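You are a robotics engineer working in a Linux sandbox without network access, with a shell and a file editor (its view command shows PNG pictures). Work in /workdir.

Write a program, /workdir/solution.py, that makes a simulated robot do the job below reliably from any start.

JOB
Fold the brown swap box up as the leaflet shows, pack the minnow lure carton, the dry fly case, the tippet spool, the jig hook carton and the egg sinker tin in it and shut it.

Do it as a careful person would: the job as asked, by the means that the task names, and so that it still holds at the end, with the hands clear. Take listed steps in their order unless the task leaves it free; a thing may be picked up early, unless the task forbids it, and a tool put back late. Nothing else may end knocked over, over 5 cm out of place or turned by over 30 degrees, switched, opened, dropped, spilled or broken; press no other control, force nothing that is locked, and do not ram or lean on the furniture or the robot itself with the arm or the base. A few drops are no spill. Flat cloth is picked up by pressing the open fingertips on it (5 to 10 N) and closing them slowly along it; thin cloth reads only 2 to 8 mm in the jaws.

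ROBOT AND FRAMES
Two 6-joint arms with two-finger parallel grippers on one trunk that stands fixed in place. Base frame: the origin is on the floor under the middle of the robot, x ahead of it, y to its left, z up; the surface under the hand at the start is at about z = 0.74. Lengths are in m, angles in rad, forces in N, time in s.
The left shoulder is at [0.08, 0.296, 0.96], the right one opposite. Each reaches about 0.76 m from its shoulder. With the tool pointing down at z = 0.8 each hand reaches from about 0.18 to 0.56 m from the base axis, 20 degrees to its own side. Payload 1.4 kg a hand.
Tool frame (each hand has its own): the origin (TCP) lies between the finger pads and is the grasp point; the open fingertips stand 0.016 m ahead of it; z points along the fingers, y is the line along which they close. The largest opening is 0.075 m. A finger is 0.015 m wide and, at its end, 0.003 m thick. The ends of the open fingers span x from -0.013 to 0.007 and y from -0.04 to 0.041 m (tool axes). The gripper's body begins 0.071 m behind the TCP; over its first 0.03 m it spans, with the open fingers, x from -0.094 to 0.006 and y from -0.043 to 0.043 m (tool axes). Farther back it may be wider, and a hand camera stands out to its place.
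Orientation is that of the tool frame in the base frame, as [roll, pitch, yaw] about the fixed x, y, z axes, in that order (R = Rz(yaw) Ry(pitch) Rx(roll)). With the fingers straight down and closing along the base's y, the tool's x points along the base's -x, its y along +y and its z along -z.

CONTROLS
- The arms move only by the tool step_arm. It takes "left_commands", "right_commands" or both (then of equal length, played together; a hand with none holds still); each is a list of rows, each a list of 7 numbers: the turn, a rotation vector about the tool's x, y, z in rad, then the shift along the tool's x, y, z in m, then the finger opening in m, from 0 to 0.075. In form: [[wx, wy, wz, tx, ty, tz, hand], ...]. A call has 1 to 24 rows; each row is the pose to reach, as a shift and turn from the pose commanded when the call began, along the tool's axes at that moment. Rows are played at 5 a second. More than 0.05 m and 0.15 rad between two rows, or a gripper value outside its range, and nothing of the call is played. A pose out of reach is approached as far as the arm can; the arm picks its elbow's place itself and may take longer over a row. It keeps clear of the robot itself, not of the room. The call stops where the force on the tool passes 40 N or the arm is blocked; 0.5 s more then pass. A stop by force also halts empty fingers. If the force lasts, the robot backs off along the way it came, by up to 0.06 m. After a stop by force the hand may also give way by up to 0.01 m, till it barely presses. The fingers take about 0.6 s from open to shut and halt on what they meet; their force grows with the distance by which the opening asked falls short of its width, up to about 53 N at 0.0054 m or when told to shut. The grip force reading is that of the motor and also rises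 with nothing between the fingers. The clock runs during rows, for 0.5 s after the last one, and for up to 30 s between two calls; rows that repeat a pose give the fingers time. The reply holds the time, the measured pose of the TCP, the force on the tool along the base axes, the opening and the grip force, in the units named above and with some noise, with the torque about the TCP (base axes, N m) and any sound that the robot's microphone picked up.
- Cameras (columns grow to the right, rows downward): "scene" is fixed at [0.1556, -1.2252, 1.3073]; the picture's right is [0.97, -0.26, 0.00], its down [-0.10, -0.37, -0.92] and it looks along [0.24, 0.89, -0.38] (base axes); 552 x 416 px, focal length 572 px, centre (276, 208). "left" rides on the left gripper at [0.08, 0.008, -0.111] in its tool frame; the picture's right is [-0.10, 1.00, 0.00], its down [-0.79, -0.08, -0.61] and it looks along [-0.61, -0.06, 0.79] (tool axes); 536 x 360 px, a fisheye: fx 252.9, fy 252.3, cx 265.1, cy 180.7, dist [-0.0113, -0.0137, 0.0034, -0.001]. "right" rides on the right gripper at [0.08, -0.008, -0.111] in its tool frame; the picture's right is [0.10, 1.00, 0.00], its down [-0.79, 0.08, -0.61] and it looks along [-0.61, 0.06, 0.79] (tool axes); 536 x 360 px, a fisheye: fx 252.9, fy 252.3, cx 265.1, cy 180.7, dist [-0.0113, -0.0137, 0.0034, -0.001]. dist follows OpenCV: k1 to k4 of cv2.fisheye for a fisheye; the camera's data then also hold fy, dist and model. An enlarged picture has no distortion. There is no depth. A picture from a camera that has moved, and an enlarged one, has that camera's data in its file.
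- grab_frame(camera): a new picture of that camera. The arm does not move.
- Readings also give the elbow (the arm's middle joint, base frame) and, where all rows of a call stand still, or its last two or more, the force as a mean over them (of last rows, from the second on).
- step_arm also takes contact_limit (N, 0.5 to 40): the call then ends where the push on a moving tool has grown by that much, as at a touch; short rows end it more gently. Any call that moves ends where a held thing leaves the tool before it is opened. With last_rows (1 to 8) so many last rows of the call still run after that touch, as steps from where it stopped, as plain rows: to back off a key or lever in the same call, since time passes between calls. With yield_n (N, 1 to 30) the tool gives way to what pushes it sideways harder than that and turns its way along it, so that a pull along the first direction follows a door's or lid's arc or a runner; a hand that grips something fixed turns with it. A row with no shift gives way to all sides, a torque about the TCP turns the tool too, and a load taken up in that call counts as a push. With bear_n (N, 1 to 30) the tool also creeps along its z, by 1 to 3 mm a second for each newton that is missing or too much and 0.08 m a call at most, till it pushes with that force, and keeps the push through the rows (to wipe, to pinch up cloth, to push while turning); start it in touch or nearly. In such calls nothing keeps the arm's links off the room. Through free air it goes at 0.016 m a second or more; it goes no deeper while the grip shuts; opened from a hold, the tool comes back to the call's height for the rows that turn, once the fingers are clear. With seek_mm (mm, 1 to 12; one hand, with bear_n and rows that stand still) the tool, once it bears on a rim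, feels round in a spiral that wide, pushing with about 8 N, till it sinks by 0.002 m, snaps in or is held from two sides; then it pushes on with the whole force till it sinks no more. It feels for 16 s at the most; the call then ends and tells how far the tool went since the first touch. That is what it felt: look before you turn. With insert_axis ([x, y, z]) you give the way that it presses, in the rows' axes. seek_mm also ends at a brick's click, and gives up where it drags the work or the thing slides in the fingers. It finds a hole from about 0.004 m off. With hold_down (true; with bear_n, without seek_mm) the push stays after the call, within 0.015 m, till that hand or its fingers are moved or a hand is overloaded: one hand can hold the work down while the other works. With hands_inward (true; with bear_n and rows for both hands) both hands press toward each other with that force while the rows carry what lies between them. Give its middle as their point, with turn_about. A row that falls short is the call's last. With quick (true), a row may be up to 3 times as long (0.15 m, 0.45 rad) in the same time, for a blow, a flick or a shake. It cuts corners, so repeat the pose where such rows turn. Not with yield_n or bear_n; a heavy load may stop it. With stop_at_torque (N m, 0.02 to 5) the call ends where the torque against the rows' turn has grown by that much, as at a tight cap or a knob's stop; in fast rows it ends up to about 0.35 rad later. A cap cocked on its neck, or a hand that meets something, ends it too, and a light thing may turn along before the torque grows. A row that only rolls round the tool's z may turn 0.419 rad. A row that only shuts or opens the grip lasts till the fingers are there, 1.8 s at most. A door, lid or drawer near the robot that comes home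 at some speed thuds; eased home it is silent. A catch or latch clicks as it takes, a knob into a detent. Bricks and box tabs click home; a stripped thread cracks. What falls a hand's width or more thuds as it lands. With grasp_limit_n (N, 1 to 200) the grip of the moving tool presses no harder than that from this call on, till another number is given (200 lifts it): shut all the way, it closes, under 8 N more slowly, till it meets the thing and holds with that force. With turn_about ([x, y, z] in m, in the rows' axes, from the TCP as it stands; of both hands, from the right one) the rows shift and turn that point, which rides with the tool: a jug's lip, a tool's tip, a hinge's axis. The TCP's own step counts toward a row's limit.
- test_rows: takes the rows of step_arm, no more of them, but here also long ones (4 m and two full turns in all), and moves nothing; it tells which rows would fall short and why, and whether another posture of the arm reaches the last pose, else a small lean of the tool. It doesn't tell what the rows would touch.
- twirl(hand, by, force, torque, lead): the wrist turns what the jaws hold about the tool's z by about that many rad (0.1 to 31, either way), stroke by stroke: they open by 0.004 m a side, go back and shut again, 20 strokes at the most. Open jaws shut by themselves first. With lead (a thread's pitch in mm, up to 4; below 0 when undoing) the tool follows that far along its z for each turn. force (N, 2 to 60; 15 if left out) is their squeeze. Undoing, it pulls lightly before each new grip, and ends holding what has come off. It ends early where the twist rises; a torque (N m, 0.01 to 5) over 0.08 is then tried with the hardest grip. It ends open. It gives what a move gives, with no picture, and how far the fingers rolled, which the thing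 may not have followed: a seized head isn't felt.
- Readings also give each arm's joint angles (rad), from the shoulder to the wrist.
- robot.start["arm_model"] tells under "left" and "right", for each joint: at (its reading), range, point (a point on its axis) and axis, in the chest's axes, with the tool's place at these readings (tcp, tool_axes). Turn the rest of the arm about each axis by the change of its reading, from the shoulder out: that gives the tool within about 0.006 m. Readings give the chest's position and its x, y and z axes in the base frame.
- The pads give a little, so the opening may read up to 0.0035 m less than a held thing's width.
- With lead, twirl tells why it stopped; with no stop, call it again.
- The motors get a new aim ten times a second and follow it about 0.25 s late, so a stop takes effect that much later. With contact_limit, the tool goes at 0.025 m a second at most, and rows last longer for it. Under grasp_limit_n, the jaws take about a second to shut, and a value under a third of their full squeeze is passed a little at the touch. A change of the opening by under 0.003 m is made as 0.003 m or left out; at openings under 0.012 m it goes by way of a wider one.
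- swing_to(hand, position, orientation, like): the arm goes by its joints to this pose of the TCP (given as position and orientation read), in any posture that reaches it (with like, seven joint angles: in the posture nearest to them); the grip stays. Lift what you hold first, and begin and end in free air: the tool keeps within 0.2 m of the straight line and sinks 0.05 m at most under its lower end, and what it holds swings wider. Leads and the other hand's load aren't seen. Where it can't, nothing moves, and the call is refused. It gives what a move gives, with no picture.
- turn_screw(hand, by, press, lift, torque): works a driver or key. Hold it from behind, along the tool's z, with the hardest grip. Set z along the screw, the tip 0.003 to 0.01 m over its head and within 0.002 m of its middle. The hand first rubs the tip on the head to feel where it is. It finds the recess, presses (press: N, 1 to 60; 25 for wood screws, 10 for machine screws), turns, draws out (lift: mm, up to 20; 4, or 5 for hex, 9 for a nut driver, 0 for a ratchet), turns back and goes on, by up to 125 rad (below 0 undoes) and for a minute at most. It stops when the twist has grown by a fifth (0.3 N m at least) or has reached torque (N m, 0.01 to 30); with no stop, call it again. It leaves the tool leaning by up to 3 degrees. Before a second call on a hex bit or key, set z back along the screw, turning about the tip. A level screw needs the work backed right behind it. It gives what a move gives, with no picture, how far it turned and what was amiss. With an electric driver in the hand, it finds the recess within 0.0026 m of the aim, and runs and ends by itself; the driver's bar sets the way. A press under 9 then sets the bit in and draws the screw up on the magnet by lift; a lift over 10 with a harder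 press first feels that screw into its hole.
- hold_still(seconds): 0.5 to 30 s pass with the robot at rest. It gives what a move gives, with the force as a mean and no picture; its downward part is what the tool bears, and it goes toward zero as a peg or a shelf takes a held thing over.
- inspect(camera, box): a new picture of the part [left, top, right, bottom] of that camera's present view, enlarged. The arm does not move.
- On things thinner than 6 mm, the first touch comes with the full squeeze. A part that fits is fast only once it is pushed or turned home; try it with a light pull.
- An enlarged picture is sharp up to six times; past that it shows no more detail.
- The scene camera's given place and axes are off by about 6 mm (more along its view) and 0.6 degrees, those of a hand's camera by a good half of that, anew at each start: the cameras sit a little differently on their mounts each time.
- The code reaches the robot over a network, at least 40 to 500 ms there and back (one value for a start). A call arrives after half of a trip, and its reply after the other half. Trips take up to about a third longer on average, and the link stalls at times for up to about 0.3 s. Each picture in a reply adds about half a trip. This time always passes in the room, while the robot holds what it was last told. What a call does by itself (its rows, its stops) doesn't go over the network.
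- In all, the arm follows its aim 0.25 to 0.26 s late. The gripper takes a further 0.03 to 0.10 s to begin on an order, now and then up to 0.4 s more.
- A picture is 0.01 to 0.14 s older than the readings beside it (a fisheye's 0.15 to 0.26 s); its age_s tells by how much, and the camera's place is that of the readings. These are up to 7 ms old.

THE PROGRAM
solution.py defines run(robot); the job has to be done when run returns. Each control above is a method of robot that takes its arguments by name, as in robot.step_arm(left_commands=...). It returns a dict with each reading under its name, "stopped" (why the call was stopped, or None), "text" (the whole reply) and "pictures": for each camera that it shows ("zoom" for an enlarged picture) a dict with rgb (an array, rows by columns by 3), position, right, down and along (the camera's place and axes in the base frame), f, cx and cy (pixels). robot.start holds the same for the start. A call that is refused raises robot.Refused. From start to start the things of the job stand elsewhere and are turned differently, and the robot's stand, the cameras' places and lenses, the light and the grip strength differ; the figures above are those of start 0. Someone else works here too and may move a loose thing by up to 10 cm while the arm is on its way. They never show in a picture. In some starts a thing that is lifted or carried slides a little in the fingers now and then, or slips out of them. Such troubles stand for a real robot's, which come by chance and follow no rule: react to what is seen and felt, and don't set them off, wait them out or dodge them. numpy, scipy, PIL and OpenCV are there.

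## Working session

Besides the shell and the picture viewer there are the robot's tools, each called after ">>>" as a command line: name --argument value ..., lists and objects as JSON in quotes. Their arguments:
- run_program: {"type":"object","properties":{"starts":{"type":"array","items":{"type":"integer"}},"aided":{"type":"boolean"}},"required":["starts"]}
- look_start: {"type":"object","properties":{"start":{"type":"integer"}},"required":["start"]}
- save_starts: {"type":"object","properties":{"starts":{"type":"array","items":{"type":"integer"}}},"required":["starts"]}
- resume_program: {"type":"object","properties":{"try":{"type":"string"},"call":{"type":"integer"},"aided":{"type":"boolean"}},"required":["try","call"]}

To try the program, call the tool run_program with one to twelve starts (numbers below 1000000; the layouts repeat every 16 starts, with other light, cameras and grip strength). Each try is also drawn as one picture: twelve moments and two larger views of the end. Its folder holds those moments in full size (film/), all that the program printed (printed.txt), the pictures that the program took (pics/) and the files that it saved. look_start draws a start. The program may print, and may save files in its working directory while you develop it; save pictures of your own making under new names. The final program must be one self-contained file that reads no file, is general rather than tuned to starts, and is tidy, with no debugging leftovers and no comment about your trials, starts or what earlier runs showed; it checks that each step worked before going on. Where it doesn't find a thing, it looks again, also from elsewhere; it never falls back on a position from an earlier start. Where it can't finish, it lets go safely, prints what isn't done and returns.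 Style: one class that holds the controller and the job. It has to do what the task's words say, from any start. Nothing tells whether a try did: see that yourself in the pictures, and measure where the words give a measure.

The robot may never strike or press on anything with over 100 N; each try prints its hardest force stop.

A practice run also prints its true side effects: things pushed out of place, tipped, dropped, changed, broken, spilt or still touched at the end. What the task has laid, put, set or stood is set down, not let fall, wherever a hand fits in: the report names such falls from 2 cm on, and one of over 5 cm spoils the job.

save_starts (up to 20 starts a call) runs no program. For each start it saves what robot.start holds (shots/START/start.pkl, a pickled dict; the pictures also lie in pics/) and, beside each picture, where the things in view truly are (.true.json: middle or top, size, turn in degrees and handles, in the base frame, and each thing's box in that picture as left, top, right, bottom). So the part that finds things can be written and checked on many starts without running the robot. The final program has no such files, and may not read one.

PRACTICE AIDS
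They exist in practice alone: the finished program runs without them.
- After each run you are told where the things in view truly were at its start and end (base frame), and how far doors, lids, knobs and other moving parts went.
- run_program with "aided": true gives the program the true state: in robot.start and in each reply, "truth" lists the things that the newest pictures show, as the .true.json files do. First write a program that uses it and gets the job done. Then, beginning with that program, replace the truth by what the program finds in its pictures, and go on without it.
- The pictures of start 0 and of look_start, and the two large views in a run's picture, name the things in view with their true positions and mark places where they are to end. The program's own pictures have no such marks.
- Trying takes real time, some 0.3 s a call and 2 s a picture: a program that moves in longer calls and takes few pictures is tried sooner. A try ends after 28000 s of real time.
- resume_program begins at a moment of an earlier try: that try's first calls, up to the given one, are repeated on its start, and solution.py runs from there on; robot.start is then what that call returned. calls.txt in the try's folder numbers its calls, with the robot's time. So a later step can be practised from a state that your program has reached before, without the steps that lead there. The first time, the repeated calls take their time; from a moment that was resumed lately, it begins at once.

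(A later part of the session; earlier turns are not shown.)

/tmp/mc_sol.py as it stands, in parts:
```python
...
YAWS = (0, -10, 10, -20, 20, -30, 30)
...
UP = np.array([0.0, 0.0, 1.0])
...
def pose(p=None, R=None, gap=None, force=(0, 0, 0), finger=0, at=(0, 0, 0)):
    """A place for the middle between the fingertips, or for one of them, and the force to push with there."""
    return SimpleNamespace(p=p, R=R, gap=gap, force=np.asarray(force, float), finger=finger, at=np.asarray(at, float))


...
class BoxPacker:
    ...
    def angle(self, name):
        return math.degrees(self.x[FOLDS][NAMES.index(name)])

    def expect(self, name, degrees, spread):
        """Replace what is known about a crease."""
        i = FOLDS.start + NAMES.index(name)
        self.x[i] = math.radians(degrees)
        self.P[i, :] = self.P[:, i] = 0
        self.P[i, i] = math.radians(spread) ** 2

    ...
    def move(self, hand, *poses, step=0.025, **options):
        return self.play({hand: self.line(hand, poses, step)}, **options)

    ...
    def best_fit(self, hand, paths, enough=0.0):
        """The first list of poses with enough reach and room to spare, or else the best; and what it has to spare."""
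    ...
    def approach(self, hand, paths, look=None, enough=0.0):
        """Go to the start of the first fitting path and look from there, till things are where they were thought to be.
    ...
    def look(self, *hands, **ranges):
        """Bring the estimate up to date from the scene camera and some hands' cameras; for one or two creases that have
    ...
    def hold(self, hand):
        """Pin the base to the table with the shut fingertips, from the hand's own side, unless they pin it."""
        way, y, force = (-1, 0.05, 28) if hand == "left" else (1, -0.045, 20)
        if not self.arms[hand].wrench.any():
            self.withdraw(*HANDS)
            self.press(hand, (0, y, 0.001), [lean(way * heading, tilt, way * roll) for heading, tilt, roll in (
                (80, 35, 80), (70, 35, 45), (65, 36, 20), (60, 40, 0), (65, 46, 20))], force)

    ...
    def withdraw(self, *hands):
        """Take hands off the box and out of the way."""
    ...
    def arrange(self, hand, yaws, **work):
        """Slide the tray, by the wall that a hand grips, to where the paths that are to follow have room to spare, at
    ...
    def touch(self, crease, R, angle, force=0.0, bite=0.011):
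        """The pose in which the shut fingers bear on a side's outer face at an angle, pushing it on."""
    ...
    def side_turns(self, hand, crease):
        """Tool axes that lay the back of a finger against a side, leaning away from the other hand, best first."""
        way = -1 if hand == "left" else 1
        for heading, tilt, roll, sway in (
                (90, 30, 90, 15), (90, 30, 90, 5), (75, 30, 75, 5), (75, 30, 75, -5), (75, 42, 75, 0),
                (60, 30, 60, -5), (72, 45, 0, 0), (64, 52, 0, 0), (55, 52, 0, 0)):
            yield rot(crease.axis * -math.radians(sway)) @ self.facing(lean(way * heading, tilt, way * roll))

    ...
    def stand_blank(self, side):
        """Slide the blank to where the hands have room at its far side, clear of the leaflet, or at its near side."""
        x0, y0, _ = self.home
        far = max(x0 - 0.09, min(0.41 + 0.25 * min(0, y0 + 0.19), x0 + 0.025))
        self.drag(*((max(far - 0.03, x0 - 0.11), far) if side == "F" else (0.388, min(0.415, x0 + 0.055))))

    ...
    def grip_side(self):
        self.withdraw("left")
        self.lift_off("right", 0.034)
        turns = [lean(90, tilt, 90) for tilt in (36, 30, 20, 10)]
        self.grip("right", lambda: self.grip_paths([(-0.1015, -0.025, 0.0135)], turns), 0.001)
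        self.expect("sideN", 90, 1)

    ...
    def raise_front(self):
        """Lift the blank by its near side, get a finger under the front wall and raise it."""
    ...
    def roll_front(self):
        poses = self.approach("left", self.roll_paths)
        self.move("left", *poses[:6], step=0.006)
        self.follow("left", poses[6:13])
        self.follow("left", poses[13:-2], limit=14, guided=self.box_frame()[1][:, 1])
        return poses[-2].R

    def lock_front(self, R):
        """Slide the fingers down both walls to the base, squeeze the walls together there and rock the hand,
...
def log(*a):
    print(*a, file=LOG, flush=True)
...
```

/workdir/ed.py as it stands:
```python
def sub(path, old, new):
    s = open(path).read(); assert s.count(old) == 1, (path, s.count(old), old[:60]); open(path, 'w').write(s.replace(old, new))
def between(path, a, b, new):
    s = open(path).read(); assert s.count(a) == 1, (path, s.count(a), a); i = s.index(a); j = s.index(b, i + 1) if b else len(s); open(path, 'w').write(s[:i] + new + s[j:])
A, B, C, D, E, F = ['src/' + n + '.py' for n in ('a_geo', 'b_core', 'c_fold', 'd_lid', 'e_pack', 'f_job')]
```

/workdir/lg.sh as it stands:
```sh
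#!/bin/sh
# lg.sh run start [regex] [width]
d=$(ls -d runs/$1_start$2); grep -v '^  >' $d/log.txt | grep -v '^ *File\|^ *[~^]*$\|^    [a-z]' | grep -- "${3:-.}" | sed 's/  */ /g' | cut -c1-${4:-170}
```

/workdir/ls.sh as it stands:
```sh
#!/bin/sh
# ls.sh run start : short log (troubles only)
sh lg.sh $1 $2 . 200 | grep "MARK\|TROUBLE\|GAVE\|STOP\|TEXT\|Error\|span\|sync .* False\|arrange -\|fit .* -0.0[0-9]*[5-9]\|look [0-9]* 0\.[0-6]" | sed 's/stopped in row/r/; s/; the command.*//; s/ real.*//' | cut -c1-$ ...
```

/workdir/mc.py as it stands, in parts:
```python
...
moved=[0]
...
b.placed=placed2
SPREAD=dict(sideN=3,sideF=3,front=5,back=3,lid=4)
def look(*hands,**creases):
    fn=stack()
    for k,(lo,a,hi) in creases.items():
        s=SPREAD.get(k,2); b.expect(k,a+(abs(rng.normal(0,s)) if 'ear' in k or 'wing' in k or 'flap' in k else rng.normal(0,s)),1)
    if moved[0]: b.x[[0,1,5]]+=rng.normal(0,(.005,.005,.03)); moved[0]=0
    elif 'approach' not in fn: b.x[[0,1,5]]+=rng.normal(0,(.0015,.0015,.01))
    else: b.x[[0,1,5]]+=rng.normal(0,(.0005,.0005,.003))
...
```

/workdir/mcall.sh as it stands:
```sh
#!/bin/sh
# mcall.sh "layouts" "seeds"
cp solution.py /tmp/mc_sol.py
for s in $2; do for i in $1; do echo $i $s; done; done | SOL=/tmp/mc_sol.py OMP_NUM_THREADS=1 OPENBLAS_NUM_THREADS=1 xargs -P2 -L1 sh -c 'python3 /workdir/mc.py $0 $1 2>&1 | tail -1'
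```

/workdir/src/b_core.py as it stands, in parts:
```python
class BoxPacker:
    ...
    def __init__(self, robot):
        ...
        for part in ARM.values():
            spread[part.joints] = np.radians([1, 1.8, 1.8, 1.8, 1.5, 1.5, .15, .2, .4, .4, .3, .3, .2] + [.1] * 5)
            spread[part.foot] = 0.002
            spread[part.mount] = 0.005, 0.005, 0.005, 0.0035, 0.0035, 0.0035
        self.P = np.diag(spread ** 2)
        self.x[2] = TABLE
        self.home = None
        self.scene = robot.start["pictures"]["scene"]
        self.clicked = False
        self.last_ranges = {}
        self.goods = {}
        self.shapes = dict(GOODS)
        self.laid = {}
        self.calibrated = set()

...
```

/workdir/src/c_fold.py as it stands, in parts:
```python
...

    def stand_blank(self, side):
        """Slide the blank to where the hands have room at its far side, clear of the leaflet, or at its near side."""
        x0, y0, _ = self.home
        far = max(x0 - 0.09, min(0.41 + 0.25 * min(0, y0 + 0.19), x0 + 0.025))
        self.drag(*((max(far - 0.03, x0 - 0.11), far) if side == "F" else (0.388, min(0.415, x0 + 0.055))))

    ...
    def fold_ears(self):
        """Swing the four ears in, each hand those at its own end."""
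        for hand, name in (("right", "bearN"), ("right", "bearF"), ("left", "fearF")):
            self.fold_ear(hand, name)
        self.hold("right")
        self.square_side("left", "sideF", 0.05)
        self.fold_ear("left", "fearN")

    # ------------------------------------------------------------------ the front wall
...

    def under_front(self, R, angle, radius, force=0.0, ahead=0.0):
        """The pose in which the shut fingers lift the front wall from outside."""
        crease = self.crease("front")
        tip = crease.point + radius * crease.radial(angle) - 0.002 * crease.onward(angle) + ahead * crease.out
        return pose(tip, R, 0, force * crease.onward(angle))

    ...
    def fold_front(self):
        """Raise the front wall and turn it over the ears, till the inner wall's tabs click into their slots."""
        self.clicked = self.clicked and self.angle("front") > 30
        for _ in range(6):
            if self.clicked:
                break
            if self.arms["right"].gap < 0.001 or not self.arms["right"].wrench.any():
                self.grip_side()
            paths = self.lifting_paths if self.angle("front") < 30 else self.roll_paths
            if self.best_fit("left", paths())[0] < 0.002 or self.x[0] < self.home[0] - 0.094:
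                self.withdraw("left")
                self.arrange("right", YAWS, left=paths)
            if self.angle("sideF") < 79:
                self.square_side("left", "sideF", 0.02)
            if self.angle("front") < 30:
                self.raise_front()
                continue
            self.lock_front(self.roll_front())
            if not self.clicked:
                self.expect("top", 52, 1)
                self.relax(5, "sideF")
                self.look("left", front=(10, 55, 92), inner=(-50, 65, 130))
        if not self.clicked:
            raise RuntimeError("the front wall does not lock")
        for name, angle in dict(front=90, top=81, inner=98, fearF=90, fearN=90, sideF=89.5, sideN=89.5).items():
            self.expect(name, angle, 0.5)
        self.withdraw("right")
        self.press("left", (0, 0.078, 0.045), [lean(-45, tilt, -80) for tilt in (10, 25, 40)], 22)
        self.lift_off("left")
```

```bash
cd /workdir && cat src/e_pack.py
```

```text
    # ------------------------------------------------------------------ finding the goods

    def beside_box(self, view):
        """Which pixels of a picture neither the fingers nor the box's walls and lid take up."""
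        hidden, (eye, axes, _) = view.hidden.copy(), self.camera(view)
        for panel, R, t in list(zip(PANELS.values(), *self.placed_panels()))[1:]:
            outline = np.linspace(panel.outline, np.roll(panel.outline, -1, 0), 8, axis=1).reshape(-1, 2) @ R.T[:2] + t
            outline[:, 2] = np.maximum(outline[:, 2], TABLE + 0.015)
            cv2.fillPoly(hidden, [project(view.pic, (outline - eye) @ axes).astype(np.int32)], 1)
        return hidden == 0

    def over_box(self, points):
        return (np.abs(self.local(points)[..., :2]) < (0.105, 0.085)).all(-1)

    def foot(self, places):
        """The middle of a thing's underside at some places (x, y, yaw): in the box, or on, at or beside the board."""
        points = places * (1, 1, 0) + TABLE * UP
        beyond = (np.abs(points - self.home - BOARD_MIDDLE)[..., :2] - (0.14, 0.095)).max(-1)
        level = np.where(self.over_box(points), CARD, np.interp(beyond, (0, 0.018, 0.028), (BOARD, 0.005, 0)))
        return points + level[..., None] * UP

    def resemblance(self, view, image, thing, places, band):
        """How well a thing would explain a picture at each of some places, by its outline, its colour and its label;
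        and how much of its top would be in sight."""
        def seen(points):
            return sample(image, project(view.pic, (points - eye) @ axes))

        def mean(values, *samples):
            shown = np.min(samples, 0)[..., 3]
            return (values * shown).sum(1) / (0.3 + 0.7 * shown).sum(1)

        eye, axes, _ = self.camera(view)
        turns = Rotation.from_euler("z", places[:, 2:], degrees=True).as_matrix().transpose(0, 2, 1)
        middle = self.foot(places)[:, None]
        rim, normals = thing.rim @ turns, thing.normals @ turns
        far = (((eye - middle - rim) * normals).sum(2) < 0)[..., None]
        top = far | thing.pale_side
        edge, across = middle + rim + top * thing.height * UP, band * (normals + (far - 0.5) * UP)
        inner, outer, beyond = seen(edge - across), seen(edge + across), seen(edge + 0.008 * normals)
        weights = np.where(far, (1, 0.8, 0, 0), np.where(top, (1, 0, 0, 0), (1, 0.5, 0, 0)))
        outline = mean((inner * weights).max(2) - (outer * weights).max(2), inner, outer)
        spill = mean(beyond[..., 0] * (far == top)[..., 0], beyond)
        colour = np.minimum(mean(inner[..., 0], inner) / 0.3, 1) - 2 * spill
        on, *beside = np.split(seen(middle + thing.label @ turns), 3, axis=1)
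        border = np.minimum(*beside)
        paler = 2 * (border[..., 2] - np.abs(on[..., 2])) / (np.abs(border[..., 2]) + 0.15)
        label = mean(np.clip(paler, -1, 1), on, border)
        white = np.minimum(mean(on[..., 1], on) / 0.2, 1)
        if not thing.labelled:
            label = white = np.clip(3 * mean(on[..., 0], on) - 1.7, 0, 1)
        score = 0.5 * outline + 0.2 * colour + (0.15 * label + 0.15 * white) * np.clip(2 * colour, 0, 1)
        return score * (0.6 + 0.4 * white), border[..., 3].mean(1)

    def spot(self, view, thing, hint):
        """How well a picture shows a thing, how much of it, and at which place (x, y, yaw); one where it is expected
        counts for more."""
        def best(place, shift, turn, band):
            shifts, turns = np.linspace(-shift, shift, 13), [0] if thing.round else np.linspace(-turn, turn, 13)
            places = place + np.stack(np.meshgrid(shifts, shifts, turns), -1).reshape(-1, 3)
            scores, shares = self.resemblance(view, image, thing, places, band)
            return scores.max(), shares[scores.argmax()], places[scores.argmax()]

        def refined(place, bonus=0.0):
            score, share, place = best(best(place, 0.012, 15, 0.0025)[2], 0.004, 6, 0.0018)
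            return score + bonus, share, place

        x0, y0, _ = self.home
        xs, ys = np.arange(x0 - 0.21, x0 + 0.27, 0.004), np.arange(y0 - 0.2, y0 + 0.56, 0.004)
        image = np.dstack([likeness(view.rgb, thing), self.beside_box(view)])
        top, seen = self.top_view(view, xs, ys, TABLE + 0.018)
        colour = likeness(top, thing)[..., 0] * seen
        blobs = cv2.GaussianBlur(colour, (0, 0), 4) - 1.5 * cv2.GaussianBlur(colour, (0, 0), 12)
        peaks = map(tuple, np.argwhere(blobs == ndimage.maximum_filter(blobs, 9)))
        rough = [best(vec(xs[i], ys[j], 0), 0.015 + thing.length / 3, 90, 0.004)[2]
                 for i, j in sorted(peaks, key=lambda cell: -blobs[cell])[:3] if blobs[i, j] > 0.008]
        return max([refined(hint, 0.1), *map(refined, rough)], key=lambda one: one[0])

    def locate(self, *names):
        """Find goods afresh with the left hand's camera: from where it is, from above where they were or seem to be,
        then from other places. What was laid in the box and shows nowhere else is still there.
        Tells whether all were found."""
        def search(view):
            self.loosen(0.002, 1)
            agree, count = self.fit_box(view, 0.6)
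            if count > 300 and agree < 0.42 * count:
                self.look("left")
            for name in list(hints):
                score, share, place, thing = *self.spot(view, GOODS[name], hints[name]), GOODS[name]
                for shape in upset(thing) if score < 0.55 else ():
                    other = self.spot(view, shape, hints[name])
                    if other[0] > max(0.85, score):
                        score, share, place, thing = *other, shape
                self.spotted(view, name, score * np.sign(share + score - 1.42 if score > 0.55 else 1), place, thing)
                close = view.camera == "left" and np.linalg.norm(place[:2] - self.tool("left")[0][:2]) < 0.17
                credible = agree > 0.6 * count or name not in self.laid or self.fits(thing, place)
                if close and credible and score > max(0.55, 1.42 - share):
                    self.goods[name], self.shapes[name] = place, thing
                    del hints[name]
                elif score > 0.4:
                    hints[name] = place

        def as_laid(names):
            yaw = math.degrees(self.x[5])
            return {name: vec(*self.world(self.laid[name])[:2], yaw) for name in names if name in self.laid}

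        hints = {name: self.goods.pop(name, (self.home + BOARD_MIDDLE) * (1, 1, 0)) for name in names}
        hints.update(as_laid(names))
        search(self.shoot("left"))
        for turn, offset in ((-60, None), (0, None), (-60, (-0.1, 0.32)), (60, None), (0, (0.08, 0.3)),
                             (-90, (0, 0.08)), (90, (0, 0.42)), (-100, None), (0, (0.15, 0.15)), (0, (-0.12, 0.15)),
                             (100, None)):
            if not hints:
                break
            x, y = self.home[:2] + offset if offset else next(iter(hints.values()))[:2]
            if self.oversee("left", vec(x, y, TABLE), 0.11, turn):
                search(self.shoot("left"))
                if hints and turn == 0:
                    search(self.zoom(self.home + (0, 0.25, 0), 0.3))
        self.goods.update(as_laid(hints))
        return all(name in self.goods for name in names)

    # ------------------------------------------------------------------ packing

    def fits(self, thing, place):
        """Tells whether a thing at a place lies in the box, clear of where the lid, its wings and its flap come."""
        x, y, _ = self.local(thing.rim @ rz(place[2]).T + self.foot(place)).T
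        return np.abs(x).max() < 0.09 and -0.086 < y.min() and y.max() < 0.065 and thing.height < HEADROOM

    def packed(self, name):
        return name in self.goods and self.fits(self.shapes[name], self.goods[name])

    def clearance(self, name, points):
        """How far some points keep from the box's walls and from the other goods."""
        x, y, z = np.moveaxis(self.local(points), -1, 0)
        gaps = [np.maximum(np.abs(np.maximum(np.abs(x) - 0.104, np.abs(y) - 0.078)) - 0.005, z - 0.047)]
        gaps += [np.maximum(outside(self.shapes[other], place, points), z - BOARD - self.shapes[other].height)
                 for other, place in self.goods.items() if other != name]
        return np.min(gaps, axis=(0, -1))

    def free_slot(self, name):
        """A thing's place in the box, or the nearest at which it and the fingers have room."""
        thing, shifts = self.shapes[name], np.arange(-0.12, 0.121, 0.003)
        spots = (thing.slot + np.stack(np.meshgrid(shifts, shifts), -1).reshape(-1, 2)) @ np.eye(2, 3)
        spots = spots[np.abs(spots[:, 0]) + thing.width / 2 < 0.086]
        spots = spots[np.abs(spots[:, 1] + 0.006) + thing.length / 2 < 0.066]
        shape = np.r_[thing.rim, thing.rim[::4] / 2, jaws(thing.width + 0.008) @ lean(-90, 25, -90).T]
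        room = np.minimum(self.clearance(name, self.world(spots[:, None] + shape + CARD * UP)), 0.003)
        return spots[np.argmax(20 * room - np.linalg.norm(spots[:, :2] - thing.slot, axis=1))]

    def slot_paths(self, *spots):
        """Ways to come down on places in the box with a thing between the fingers."""
        for tilt, sway in ((20, 0), (28, 0), (34, 0), (34, 10), (34, 18)):
            R = self.facing(ry(-sway) @ lean(-90, tilt, -90))
            yield [pose(self.world((*spot[:2], z)), R, 0) for spot in spots for z in (CARRY, 0.032, 0.002)]

    def pick_paths(self, name):
        """Ways to take a thing across its width and carry it over the box, those with room for the fingers first."""
        thing, (x, y, yaw), options = self.shapes[name], self.goods[name], []
        over = self.first_fit("left", self.slot_paths(thing.slot))[0]
        tilt, ahead = math.degrees(math.asin(-over.R[2, 0])), math.degrees(self.x[5]) - 90
        most = min(22, math.degrees((thing.height - 0.011) / thing.width))
        sways = [0] if thing.round else vec(0, 0.5, -0.5, 1, -1) * most
        for heading in range(-180, 180, 10) if thing.round else (yaw - 90, yaw + 90):
            for slant, sway in itertools.product((tilt, tilt + 10, tilt - 10, 5, -5, -15, -20), sways):
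                R = rz(heading + 90) @ ry(-sway) @ lean(-90, slant, -90)
                rooms = {gap: self.clearance(name, (x, y, TABLE + BOARD) + jaws(gap) @ R.T)
                         for gap in (min(OPEN, thing.width + 0.028), thing.width + 0.014)}
                room, gap = max((min(room, 0.003) + gap / 20, gap) for gap, room in rooms.items())
                cost = abs(slant - tilt) + 3 * abs(sway) + 5 * (1 - cos(heading - ahead)) - 8000 * room
                options.append((cost, len(options), R, gap))
        for _, _, R, gap in sorted(options):
            down = [pose(vec(x, y, TABLE + z), R, gap) for z in (0.08, max(0.036, thing.height + 0.012), 0.004)]
            midway = pose((down[0].p + over.p) / 2, R @ rot(unrot(R.T @ over.R) / 2))
            yield [*down, pose(vec(x, y, TABLE + CARRY), R, 0), midway, over]

    def push_aside(self, name, R):
        """Slide a crowded thing toward free room under the fingertips; tip a too tall one with a rising push."""
        def room(shift):
            rim = thing.rim @ rz(place[2]).T + self.foot(place) + shift
            return min(self.clearance(name, rim), 0.025) - 0.05 * np.linalg.norm(top + shift - self.home - BOARD_MIDDLE)

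        thing, place = self.shapes[name], self.goods[name]
        gap, depth, force = (thing.width - 0.016, 0, 5) if thing.height < HEADROOM else (thing.width + 0.02, 0.028, 0)
        top = self.foot(place) + thing.height * UP
        shift = max((side * (0.03 + 0.75 * depth) * unit(R[:, 1] * (1, 1, 0)) for side in (1, -1)), key=room)
        self.reach("left", pose(top + 0.008 * UP, R, gap), step=0.012, within=0.002)
        stroke = [pose(top + way - share * depth * UP, force=-force * UP)
                  for way, share in ((0, 1), (0, 1), (shift, 0.2), (shift, 0.2))]
        self.move("left", *stroke, pose(), step=0.004)
        self.probe("left", "aside")
        self.move("left", pose(vec(*(top + shift)[:2], TABLE + 0.08)), pose(gap=OPEN), step=0.01)
        place[:2] += shift[:2]

    def take(self, name, above, touch, wary):
        """Look once more from just above a thing, come down around it and shut gently. Tells whether it is held."""
        thing, place = self.shapes[name], self.goods[name]
        self.reach("left", above, step=0.012, within=0.003)
        score, _, seen = self.spot(self.shoot("left"), thing, place)
        self.spotted(None, name, score + 10, seen, thing)
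        shift = (seen - place) * (1, 1, 0)
        sure = score > 0.5 and np.linalg.norm(shift) < 0.012
        if wary and not sure:
            return False
        self.reach("left", pose(above.p + sure * shift), within=0.0015)
        self.move("left", pose(touch.p + sure * shift), step=0.006)
        self.reach("left", pose(vec(*self.aimed("left")[0][:2], self.tool("left")[0][2] + 0.002)), within=0.0015)
        self.probe("left", "astride")
        if min(self.finger("left", side)[2] for side in (1, -1)) > TABLE + 0.019:
            return False
        shut = pose(self.aimed("left")[0] - (touch.gap - thing.width) / 2 * abs(touch.R[2, 1]) * UP, gap=0)
        return self.move("left", *[shut] * 10, grasp_limit_n=GENTLE) and self.arms["left"].gap > 0.015

    def transfer(self, name, wary):
        """Take a thing, carry it low, and set it down in the box; it counts as laid if it stayed between the fingers.
        While wary, do so only if the thing is plain to see and the fingers have ample room."""
        def look_again(hand):
            if not self.locate(name):
                raise RuntimeError("the %s is not in sight" % name)

        arm = self.arms["left"]
        if name not in self.goods:
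            look_again("left")
        hover, above, touch, lifted, _, over = self.approach("left", lambda: self.pick_paths(name), look_again)
        if np.linalg.norm(self.tool("left")[0] - hover.p) > 0.02:
            self.swing("left", hover)
        thing, foot = self.shapes[name], self.foot(self.goods[name])
        crowded = not self.over_box(foot) and self.clearance(name, foot + jaws(thing.width + 0.02) @ touch.R.T) < 0.002
        self.laid.pop(name, None)
        if thing.height > HEADROOM or wary and crowded:
            self.push_aside(name, touch.R)
            return
        held = self.take(name, above, touch, wary)
        self.probe("left", "grasp")
        if held and self.move("left", lifted, over, step=0.015) and arm.gap > 0.015:
            self.look()
            slot = self.free_slot(name)
            over, above, down = self.first_fit("left", self.slot_paths(slot))
            aimed = self.reach("left", over, above, step=0.012, within=0.0015)
            if aimed and self.move("left", down, down, step=0.005) and arm.gap > 0.015:
                self.laid[name] = slot
            self.probe("left", "laid")
        self.goods[name][:2] = self.tool("left")[0][:2]
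        self.set_down()

    def set_down(self):
        """Lower what the left hand holds, unless it is down, let it go and rise."""
        arm, (x, y, z) = self.arms["left"], self.aimed("left")[0]
        if arm.grip == 0 and arm.gap > 0.015 and z > TABLE + 0.01:
            self.move("left", pose(vec(x, y, TABLE + 0.008)), step=0.006)
        self.move("left", *[pose(gap=min(OPEN, arm.gap + 0.01))] * 3)
        self.move("left", pose(vec(x, y, TABLE + 0.08)), step=0.01, grasp_limit_n=200)

    def pack(self):
        """Lay the goods in the box one by one, till all are seen there."""
        def slots():
            return self.slot_paths(*(thing.slot for thing in GOODS.values()))

        def slots_and_flap():
            return (a + b for a in slots() for b in self.flap_paths())

        self.stand_tray(dict(left=slots_and_flap, right=self.lid_paths), dict(left=slots))
        self.locate(*GOODS)
        tries = dict.fromkeys(GOODS, 0)
        while max(tries.values()) < 7:
            waiting = [name for name in GOODS if not self.packed(name) or name not in self.laid and tries[name] < 4]
            if waiting:
                name = min(waiting, key=tries.get)
                tries[name] += 1
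                self.transfer(name, tries[name] < 3)
                self.locate(name)
            elif self.locate(*GOODS) and all(map(self.packed, GOODS)):
                return
        raise RuntimeError("the %s does not go in" % name)
```

```bash
sleep 570; cat /tmp/mc_a.txt | cut -c1-400
```

```text
0 0 OK  524  | 
1 0 BAD 337 r:twist=-7 | 'the right hand has no room to work')@fold_wings>twist>approach>first_fit [ 437. -180.   -2.] || 'the right hand has no room to work')@fold_wings>twist>approach>first_fit [ 463. -177.   -7.] || 'the right hand has no room to work')@fold_wings>twist>approach>first_fit [ 460. -227.  -10.]
2 0 OK  559  | 
3 0 OK  511  | 
5 0 BAD 365  | 'the right hand has no room to work')@fold_wings>twist>approach>first_fit [ 421. -107.  -42.] || 'the right hand has no room to work')@fold_wings>twist>approach>first_fit [ 435. -189.  -40.] || 'the right hand has no room to work')@fold_wings>twist>approach>first_fit [ 385. -189.  -40.]
4 0 BAD 316  | 'the right hand has no room to work')@fold_wings>twist>approach>first_fit [ 339. -188.  -62.] || 'the right hand has no room to work')@fold_wings>twist>approach>first_fit [ 460. -147.    0.] || 'the right hand has no room to work')@fold_wings>twist>approach>first_fit [ 464. -145.    3.]
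6 0 BAD 326  | 'the right hand has no room to work')@fold_wings>twist>approach>first_fit [ 460. -152.    0.] || 'the right hand has no room to work')@fold_wings>twist>approach>first_fit [ 465. -151.    3.] || 'the right hand has no room to work')@fold_wings>twist>approach>first_fit [ 469. -150.    3.]
7 0 OK  603 r:twist=-14 | 
8 0 OK  469  | 
9 0 OK  543  | 
10 0 OK  563 r:twist=-6 | 
11 0 OK  485  | 
12 0 OK  469  | 
13 0 BAD 332  | 'the right hand has no room to work')@fold_wings>twist>approach>first_fit [ 424. -179.  -42.] || 'the right hand has no room to work')@fold_wings>twist>approach>first_fit [ 460. -184.  -40.] || 'the right hand has no room to work')@fold_wings>twist>approach>first_fit [ 466. -181.  -38.]
15 0 OK  464  | 
0 1 OK  466  | 
1 1 BAD 308  | 'the right hand has no room to work')@fold_wings>twist>approach>first_fit [ 407. -177.  -55.] || 'the right hand has no room to work')@fold_wings>twist>approach>first_fit [ 406. -176.  -54.] || 'the right hand has no room to work')@fold_wings>twist>approach>first_fit [ 405. -178.  -54.]
2 1 OK  504  | 
4 1 OK  456  | 
5 1 OK  462  | 
3 1 OK  477  | 'the right hand has no room to work')@fold_wings>twist>approach>first_fit [ 460. -194.  -10.]
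6 1 OK  485 r:twist=-13 | 'the right hand has no room to work')@fold_wings>twist>approach>first_fit [ 430. -117.   -3.]
7 1 OK  590  | 'the right hand has no room to work')@fold_wings>twist>approach>first_fit [ 405. -179.  -73.]
8 1 OK  533 l:roll_front=-7 | 'the right hand has no room to work')@fold_wings>twist>approach>first_fit [ 417. -173.  -43.]
9 1 BAD 402 r:twist=-13 | 'the right hand has no room to work')@fold_wings>twist>approach>first_fit [ 396. -179.  -47.] || 'the right hand has no room to work')@fold_wings>twist>approach>first_fit [ 407. -228.  -10.] || 'the right hand has no room to work')@fold_wings>twist>approach>first_fit [ 411. -227.  -10.]
10 1 OK  539  | 'the right hand has no room to work')@fold_wings>twist>approach>first_fit [ 418. -123.  -73.] || 'the left hand does not reach [ 0.393 -0.124  0@shut>tuck_flap>together>line [ 380. -192.  -11.]
11 1 OK  548 r:twist=-9 | 'the right hand has no room to work')@fold_wings>twist>approach>first_fit [ 406. -141.  -49.]
12 1 OK  490  | 
13 1 BAD 339 r:twist=-10 | 'the right hand has no room to work')@fold_wings>twist>approach>first_fit [408. -90. -50.] || 'the right hand has no room to work')@fold_wings>twist>approach>first_fit [ 439. -189.  -43.] || 'the right hand has no room to work')@fold_wings>twist>approach>first_fit [ 459. -118.    2.]
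15 1 OK  481 r:twist=-11 | 
0 2 OK  494  | 
1 2 OK  527  | 'the right hand has no room to work')@fold_wings>twist>approach>first_fit [ 414. -181.    1.]
2 2 OK  505  | 
3 2 OK  465  | 
4 2 BAD 322 r:twist=-11 | 'the right hand has no room to work')@fold_wings>twist>approach>first_fit [ 402. -101.   -1.] || 'the right hand has no room to work')@fold_wings>twist>approach>first_fit [ 460. -172.    2.] || 'the right hand has no room to work')@fold_wings>twist>approach>first_fit [ 461. -170.    2.]
5 2 OK  475  | 
6 2 OK  543  | 'the right hand has no room to work')@fold_wings>twist>approach>first_fit [ 411. -110.  -48.]
7 2 OK  542  | 
8 2 OK  521  | 'the left hand has no room to work')@pack>transfer>approach>first_fit>best_fit>pick_paths>first_fit [ 388. -215.  -13.]
9 2 OK  551  | 
10 2 OK  526 r:overfold=-5 | 'the left hand has no room to work')@pack>transfer>approach>first_fit>best_fit>pick_paths>first_fit [ 396. -196.  -22.]
11 2 OK  488  | 
```

```bash
cd /workdir && python3 - <<'EOF'
import glob,re,numpy as np
for f in sorted(glob.glob('runs/06[2-4]*/log.txt')):
    t=open(f).read()
    if '===== fold_wings' not in t: continue
    s=t.split('===== fold_wings')[1].split('=====')[0]
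    a=re.findall(r'back (-?\d+)/\S+ lid (-?\d+)/',s)
    fits=re.findall(r'remark fit right (\S+)',s); arr=re.findall(r'remark arrange (\S+)',s)
    print(f[5:-8],' '.join('%s+%s'%x for x in a[::2]),'|',' '.join(arr),'|',' '.join(fits),'TROUBLE'*s.count('TROUBLE'))
EOF
grep -h TROUBLE runs/05[5-9]*/log.txt runs/06*/log.txt | cut -c1-90 | sort | uniq -c
```

```text
062_start48 48+22 47+22 | 0.015 0.015 0.015 |  
062_start49 48+21 47+21 | 0.015 0.015 0.015 |  
062_start50 44+29 42+28 | 0.015 0.015 0.015 |  
062_start51 46+28 48+21 | 0.015 0.015 0.012 |  
062_start52 47+24 38+30 42+19 | 0.015 0.015 0.015 0.015 |  
062_start53 48+22 48+18 | 0.015 0.015 0.015 |  
062_start54 49+23 47+22 | 0.015 0.015 0.015 |  
062_start56 38+33 46+24 | 0.006 0.015 0.014 |  
062_start57 47+25 46+24 | 0.014 0.015 0.015 |  
062_start58 51+16 46+22 40+24 | 0.014 0.011 0.015 |  
062_start61 50+19 40+19 38+21 | 0.015 0.015 0.013 0.014 |  
062_start62 45+31 46+28 | 0.013 0.015 0.015 |  
063_start54 49+21 43+23 42+27 40+29 37+20 | 0.015 0.014 0.015 0.015 |  
063_start57 52+17 40+23 41+21 43+20 42+19 | 0.014 0.015 0.006 0.015 |  
063_start59 45+27 46+25 44+25 36+23 | 0.015 0.015 0.015 |  
063_start60 47+24 43+28 50+19 42+18 | 0.015 0.015 0.014 |  
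063_start63 47+24 47+25 54+17 52+20 51+21 50+19 | 0.014 0.015 0.015 0.015 0.015 |  
063_start65 47+24 45+24 48+21 41+18 | 0.015 0.015 0.015 |  
063_start66 49+24 49+24 48+22 | 0.015 0.015 0.015 |  
063_start69 46+26 49+24 48+21 | 0.015 0.015 0.015 |  
063_start70 47+22 45+22 45+26 49+21 48+21 | 0.015 0.014 0.015 0.015 |  
063_start71 54+17 48+23 47+23 39+20 | 0.014 0.013 0.015 |  
063_start73 48+26 48+26 48+26 | 0.014 0.015 0.015 |  
063_start78 46+26 47+25 46+25 | 0.013 0.015 0.015 |  
064_start60 45+26 45+24 45+24 41+16 | 0.015 0.014 0.015 |  
064_start63 46+26 46+24 47+24 | 0.014 0.014 0.015 |  
064_start73 45+29 52+21 50+21 | 0.014 0.015 0.015 |  
064_start74 46+24 43+24 43+24 35+26 37+22 | 0.014 0.002 0.015 0.015 |  
064_start77 47+25 47+25 46+24 | 0.015 0.015 0.015 |  
064_start79 47+22 46+22 46+23 37+22 | 0.015 0.015 0.015 |  
064_start81 47+23 44+25 45+22 | 0.015 0.015 0.015 |  
064_start82 47+23 48+23 51+19 | 0.014 0.013 0.015 |  
064_start86 48+23 46+22 42+27 | 0.015 0.014 0.015 |  
064_start87 48+23 48+23 50+20 | 0.014 0.015 0.015 |  
064_start88 48+24 47+25 43+26 | 0.015 0.015 0.014 |  
064_start94 44+27 46+24 46+24 | 0.011 0.015 0.015 |  
      1   remark TROUBLE a side does not come off the table
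      2   remark TROUBLE an ear does not stay in
      1   remark TROUBLE the back wall does not come up
      6   remark TROUBLE the box is not to be made out
      3   remark TROUBLE the dry fly case does not go in
      3   remark TROUBLE the dry fly case is not in sight
      1   remark TROUBLE the egg sinker tin does not go in
      4   remark TROUBLE the jig hook carton is not in sight
      1   remark TROUBLE the left hand finds no free way to [0.203 0.154 0.82 ]
      9   remark TROUBLE the left hand has no room to work
      3   remark TROUBLE the lid does not stay shut
      1   remark TROUBLE the minnow lure carton is not in sight
      3   remark TROUBLE things do not keep still
```

```bash
cd /workdir && pkill -f mcall.sh; pkill xargs; pkill -f mc.py; python3 - <<'EOF'
s=open('mc.py').read()
old=s[s.index("    for k,(lo,a,hi) in creases.items():\n        s=SPREAD"):s.index("    if moved[0]")]
new='''    if 'back' in creases and 'lid' in creases and creases['back'][1]<80:
        if 'raise_back' in fn: TRUE[:]=rng.normal(44,2),rng.normal(6,2)
        elif 'let_lid_back' in fn: TRUE[:]=rng.normal(47,1.5),rng.normal(24,2.5)
        elif b.angle('flap')>40 and TRUE.sum()>64: TRUE[:]-=rng.uniform(2,8),rng.uniform(1,5)
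        e=rng.normal(0,2.5)
        if TRUE.any(): b.expect('back',TRUE[0]+e,1); b.expect('lid',TRUE[1]-1.3*e+rng.normal(0,.7),1)
    else:
        for k,(lo,a,hi) in creases.items():
            s=0 if 'survey' in fn else SPREAD.get(k,2); b.expect(k,a+(abs(rng.normal(0,s)) if 'ear' in k or 'wing' in k or 'flap' in k else rng.normal(0,s)),1)
'''
s=s.replace(old,new).replace("SPREAD=dict(sideN=3,sideF=3,front=5,back=3,lid=4)","SPREAD=dict(sideN=3,sideF=3,front=5,back=1,lid=1); TRUE=np.zeros(2)")
open('mc.py','w').write(s)
EOF
(sh mcall.sh "14 1 4 5 6 9 13 0 2 3 7 8 10 11 12 15" "0 1 2 3" > /tmp/mc_b.txt 2>&1 &); sleep 575; cut -c1-400 /tmp/mc_b.txt
```

```text
1 0 OK  465  | 
14 0 OK  539 l:roll_front=-10 | 
4 0 OK  468  | 
6 0 OK  469  | 
5 0 OK  515  | 
13 0 OK  472  | 
9 0 OK  544  | 
0 0 OK  482  | 
2 0 OK  511  | 
3 0 OK  501  | 
7 0 OK  528  | 
8 0 OK  478  | 
10 0 OK  525  | 
11 0 OK  458  | 
15 0 OK  459  | 
12 0 OK  467  | 
14 1 OK  519  | 
1 1 OK  458  | 
4 1 OK  458  | 
5 1 OK  461  | 
6 1 OK  468  | 
9 1 OK  538  | 
13 1 OK  467  | 
0 1 OK  473  | 
2 1 OK  502  | 
3 1 OK  463  | 
7 1 OK  545  | 
8 1 OK  488 l:roll_front=-7 | 
10 1 OK  505 l:pick_paths=-13 l:transfer=-13 | 
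11 1 OK  490  | 
12 1 OK  468  | 
15 1 OK  477  | 
14 2 OK  551 l:roll_front=-6 | 'the left hand has no room to work')@fold_front>roll_front>approach>first_fit [ 383. -210.  -10.]
1 2 OK  494  | 
4 2 OK  459  | 
5 2 OK  461  | 
6 2 OK  480  | 
13 2 OK  461  | 
9 2 OK  529  | 
2 2 OK  514  | 
0 2 OK  497  | 
3 2 OK  489  | 
7 2 OK  519  | 
8 2 OK  477  | 
10 2 OK  513 r:overfold=-5 | 
11 2 OK  465  | 
12 2 OK  478  | 
15 2 OK  457  | 
14 3 OK  544 l:grip_front=-7 | 
1 3 OK  482  | 
4 3 OK  453  | 
```

```bash
cd /workdir; grep -l "TROUBLE the left hand has no room" runs/05[5-9]*/log.txt runs/06*/log.txt; sleep 200; tail -n +40 /tmp/mc_b.txt | cut -c1-400
```

```text
runs/056_start9/log.txt
runs/062_start57/log.txt
runs/063_start60/log.txt
runs/063_start78/log.txt
runs/064_start73/log.txt
2 2 OK  514  | 
0 2 OK  497  | 
3 2 OK  489  | 
7 2 OK  519  | 
8 2 OK  477  | 
10 2 OK  513 r:overfold=-5 | 
11 2 OK  465  | 
12 2 OK  478  | 
15 2 OK  457  | 
14 3 OK  544 l:grip_front=-7 | 
1 3 OK  482  | 
4 3 OK  453  | 
5 3 OK  468  | 
6 3 OK  459  | 
13 3 OK  460  | 
9 3 OK  501  | 
2 3 OK  505  | 
0 3 OK  457 r:overfold=-7 | 
3 3 OK  477  | 
7 3 OK  537  | 
8 3 OK  479  | 
11 3 OK  463  | 
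10 3 OK  524 r:twist=-9 | 
12 3 OK  465  | 
15 3 OK  465  | 
```

```bash
cd /workdir; for d in 14_2 14_0 8_1; do echo "== $d"; sed -n '/===== fold_front/,/===== fold_back/p' /tmp/mc/$d/log.txt | cut -c1-150; done; echo; sed -n '/===== pack/,/===== shut/p' /tmp/mc/10_1/log.txt | cut -c1-150 | uniq | head -12; for r in 056_start9 062_start57 063_start60 063_start78 064_start73; do echo "== $r"; grep -E "=====|TROUBLE|GAVE" runs/$r/log.txt | grep -B1 -E "TROUBLE|GAVE" | cut -c1-100; done
```

```text
== 14_2
===== fold_front
 remark grip_side fit right 0.002 [ 0.397 -0.29   0.036]
 remark grip_side fit right 0.003 [ 0.396 -0.29   0.036]
 remark raise_front fit left 0.02 [ 0.396 -0.29   0.036]
 remark raise_front fit left 0.018 [ 0.396 -0.29   0.041]
 remark arrange arrange -0.009 [  0.385  -0.205 -10.   ] [ 0.395 -0.29   0.046]
 remark roll_front fit left -0.006 [ 0.385 -0.205 -0.175]
 remark persist TROUBLE RuntimeError('the left hand has no room to work') [ 0.383 -0.21  -0.179]
 remark grip_side fit right 0.014 [ 0.384 -0.211 -0.19 ]
 remark grip_side fit right 0.014 [ 0.385 -0.212 -0.191]
 remark arrange arrange 0.01 [ 0.41  -0.216  0.   ] [ 0.385 -0.212 -0.191]
 remark roll_front fit left 0.011 [ 0.41  -0.216  0.   ]
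 remark roll_front fit left 0.017 [ 0.411 -0.209 -0.028]
 remark fold_front fit left 0.073 [ 0.411 -0.209 -0.028]
 remark fold_front fit left 0.073 [ 0.411 -0.209 -0.024]
===== fold_back
== 14_0
===== fold_front
 remark grip_side fit right 0.018 [ 0.4   -0.294 -0.015]
 remark grip_side fit right 0.017 [ 0.4   -0.294 -0.012]
 remark raise_front fit left 0.016 [ 0.4   -0.294 -0.012]
 remark raise_front fit left 0.016 [ 0.401 -0.294 -0.007]
 remark arrange arrange -0.011 [  0.36   -0.212 -10.   ] [ 0.401 -0.294  0.003]
 remark roll_front fit left -0.007 [ 0.36  -0.212 -0.175]
 remark roll_front fit left -0.01 [ 0.359 -0.214 -0.167]
 remark fold_front fit left 0.072 [ 0.359 -0.214 -0.167]
 remark fold_front fit left 0.072 [ 0.359 -0.214 -0.171]
===== fold_back
== 8_1
===== fold_front
 remark grip_side fit right 0.03 [ 0.39  -0.243  0.033]
 remark grip_side fit right 0.03 [ 0.39  -0.243  0.032]
 remark arrange arrange 0.013 [ 0.41  -0.223  0.   ] [ 0.39  -0.243  0.032]
 remark raise_front fit left 0.015 [ 0.41  -0.223  0.   ]
 remark raise_front fit left 0.015 [ 0.403 -0.23   0.039]
 remark raise_front fit left 0.015 [ 0.404 -0.231  0.036]
 remark arrange arrange -0.001 [  0.41  -0.18 -10.  ] [ 0.406 -0.234  0.053]
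 remark roll_front fit left 0.001 [ 0.41  -0.18  -0.175]
 remark roll_front fit left -0.007 [ 0.409 -0.187 -0.13 ]
 remark fold_front fit left 0.071 [ 0.409 -0.187 -0.13 ]
 remark fold_front fit left 0.071 [ 0.409 -0.187 -0.126]
===== fold_back

===== pack
 remark arrange arrange 0.006 [  0.385  -0.194 -20.   ] [ 0.41  -0.14  -0.016]
 remark pick_paths fit left -0.013 [ 0.392 -0.196 -0.328]
 remark transfer fit left -0.013 [ 0.392 -0.196 -0.328]
 remark pick_paths fit left -0.013 [ 0.392 -0.196 -0.328]
 remark transfer fit left -0.013 [ 0.392 -0.196 -0.328]
 remark pick_paths fit left 0.029 [ 0.392 -0.196 -0.328]
 remark transfer fit left 0.002 [ 0.392 -0.196 -0.328]
 remark pick_paths fit left 0.03 [ 0.392 -0.196 -0.328]
 remark transfer fit left 0.002 [ 0.392 -0.196 -0.328]
 remark pick_paths fit left 0.031 [ 0.392 -0.196 -0.328]
 remark transfer fit left 0.002 [ 0.392 -0.196 -0.328]
== 056_start9
===== pack
  remark TROUBLE things do not keep still
  remark TROUBLE things do not keep still
  remark TROUBLE the left hand has no room to work
GAVE UP
== 062_start57
===== pack
  remark TROUBLE the left hand has no room to work
  remark TROUBLE the left hand has no room to work
  remark TROUBLE the left hand has no room to work
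GAVE UP
== 063_start60
===== pack
  remark TROUBLE the left hand has no room to work
  remark TROUBLE the left hand has no room to work
  remark TROUBLE the left hand has no room to work
GAVE UP
== 063_start78
===== fold_ears
  remark TROUBLE an ear does not stay in
  remark TROUBLE an ear does not stay in
===== fold_front
  remark TROUBLE the left hand has no room to work
== 064_start73
===== fold_front
  remark TROUBLE the left hand has no room to work
src/c_fold.py:258:    def square_side(self, hand, name, along):
src/c_fold.py:345:        self.square_side("left", "sideF", 0.05)
src/c_fold.py:464:                self.square_side("left", "sideF", 0.02)
```

```bash
cd /workdir && cat > /tmp/e.py <<'EOF'
from ed import *
between(C,'    def square_side(self, hand, name, along):','    def stand_blank(self, side):','''    def squaring_paths(self):
        """Ways for the left hand to push the far side a little past upright, clear of a raised front wall."""
        crease = self.crease("sideF", 0.05 if self.angle("front") < 30 else 0.02)
        start = min(self.angle("sideF"), 85) - 15
        for R in self.side_turns("left", crease):
            poses = [self.touch(crease, R, *stage) for stage in ((start, 0), (85, 1), (96, 2), (start, 0))]
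            above = pose(poses[0].p + 0.05 * UP, R, 0)
            yield [above, *poses, above]

    def square_side(self):
        """Nudge the far side, which sags outward as its ears are folded, upright again."""
        self.move("left", *self.approach("left", self.squaring_paths), step=0.007)
        self.squared = True
        self.expect("sideF", 86, 3)
        self.look("left")

''')
sub(C,'''        self.hold("right")
        self.square_side("left", "sideF", 0.05)
''','''        self.hold("right")
        if not self.squared and self.best_fit("left", self.squaring_paths())[0] > 0:
            self.square_side()
''')
sub(C,'''    def under_front(self''','''    def make_room(self, paths):
        """Hold the tray by its near side where the left hand has room for some paths; a new grip may give more."""
        for attempt in range(2):
            if attempt or self.arms["right"].gap < 0.001 or not self.arms["right"].wrench.any():
                self.grip_side()
            if self.best_fit("left", paths())[0] > 0.002 and self.x[0] > self.home[0] - 0.094:
                return
            self.withdraw("left")
            if self.arrange("right", YAWS, left=paths) > -0.003:
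                return

    def under_front(self''')
between(C,'''            if self.arms["right"].gap < 0.001 or not self.arms["right"].wrench.any():
                self.grip_side()
            paths =''','''            if not self.clicked:
                self.expect("top", 52, 1)''','''            if self.angle("sideF") < 79 or not self.squared:
                self.make_room(self.squaring_paths)
                self.square_side()
            if self.angle("front") < 30:
                self.make_room(self.lifting_paths)
                self.raise_front()
                continue
            self.make_room(self.roll_paths)
            self.lock_front(self.roll_front())
''')
sub(B,'''        self.clicked = False
''','''        self.squared = False
        self.clicked = False
''')
EOF
PYTHONPATH=. python3 /tmp/e.py && grep -n "squared" src/*.py && grep -n "side_turns" src/*.py; sh ls.sh 063 78 | head -40 | cut -c1-170
```

```text
src/a_geo.py:95:def squared(M):
src/a_geo.py:349:    return vec(0.081, 0.0083 * s, -0.1107), squared(np.c_[x, np.cross(z, x), z])
src/b_core.py:16:                tcp=np.array(model["tcp"]) + chest, tool=squared(np.array(model["tool_axes"]).T),
src/b_core.py:40:        self.squared = False
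src/b_core.py:469:            axes = squared(np.c_[pic["right"], pic["down"], pic["along"]])
src/c_fold.py:270:        self.squared = True
src/c_fold.py:348:        if not self.squared and self.best_fit("left", self.squaring_paths())[0] > 0:
src/c_fold.py:472:            if self.angle("sideF") < 79 or not self.squared:
src/c_fold.py:219:    def side_turns(self, hand, crease):
src/c_fold.py:231:            for R in self.side_turns("right", crease):
src/c_fold.py:262:        for R in self.side_turns("left", crease):
find 1 | 
# 219 STOP r 7 (left hand): the arm was blocked (hand on something outside)
fold_sides 253 | 
 remark TROUBLE an ear does not stay in
 remark TROUBLE an ear does not stay in
fold_ears 518 | 
 remark arrange -0.007 [ 0.372 -0.212 -10. ]
 remark TROUBLE the left hand has no room to work
# 600 STOP r 2 (left hand): the held thing left the tool
# 607 TEXT ['heard: click, click']
fold_front 625 | fold_back 682 | fold_wings 750 | 
 remark arrange -0.013 [ 0.36 -0.219 -20. ]
 remark arrange -0.008 [ 0.36 -0.219 -20. ]
 remark fit left -0.006
 remark fit left -0.005
 remark fit left -0.006
# 900 STOP r 2 (left hand): the held thing left the tool
pack 935 | 
 look 0946 0.69 173/216 276/433 d 2 -3 1 at 362 -220 -19 
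shut 987 | 
```

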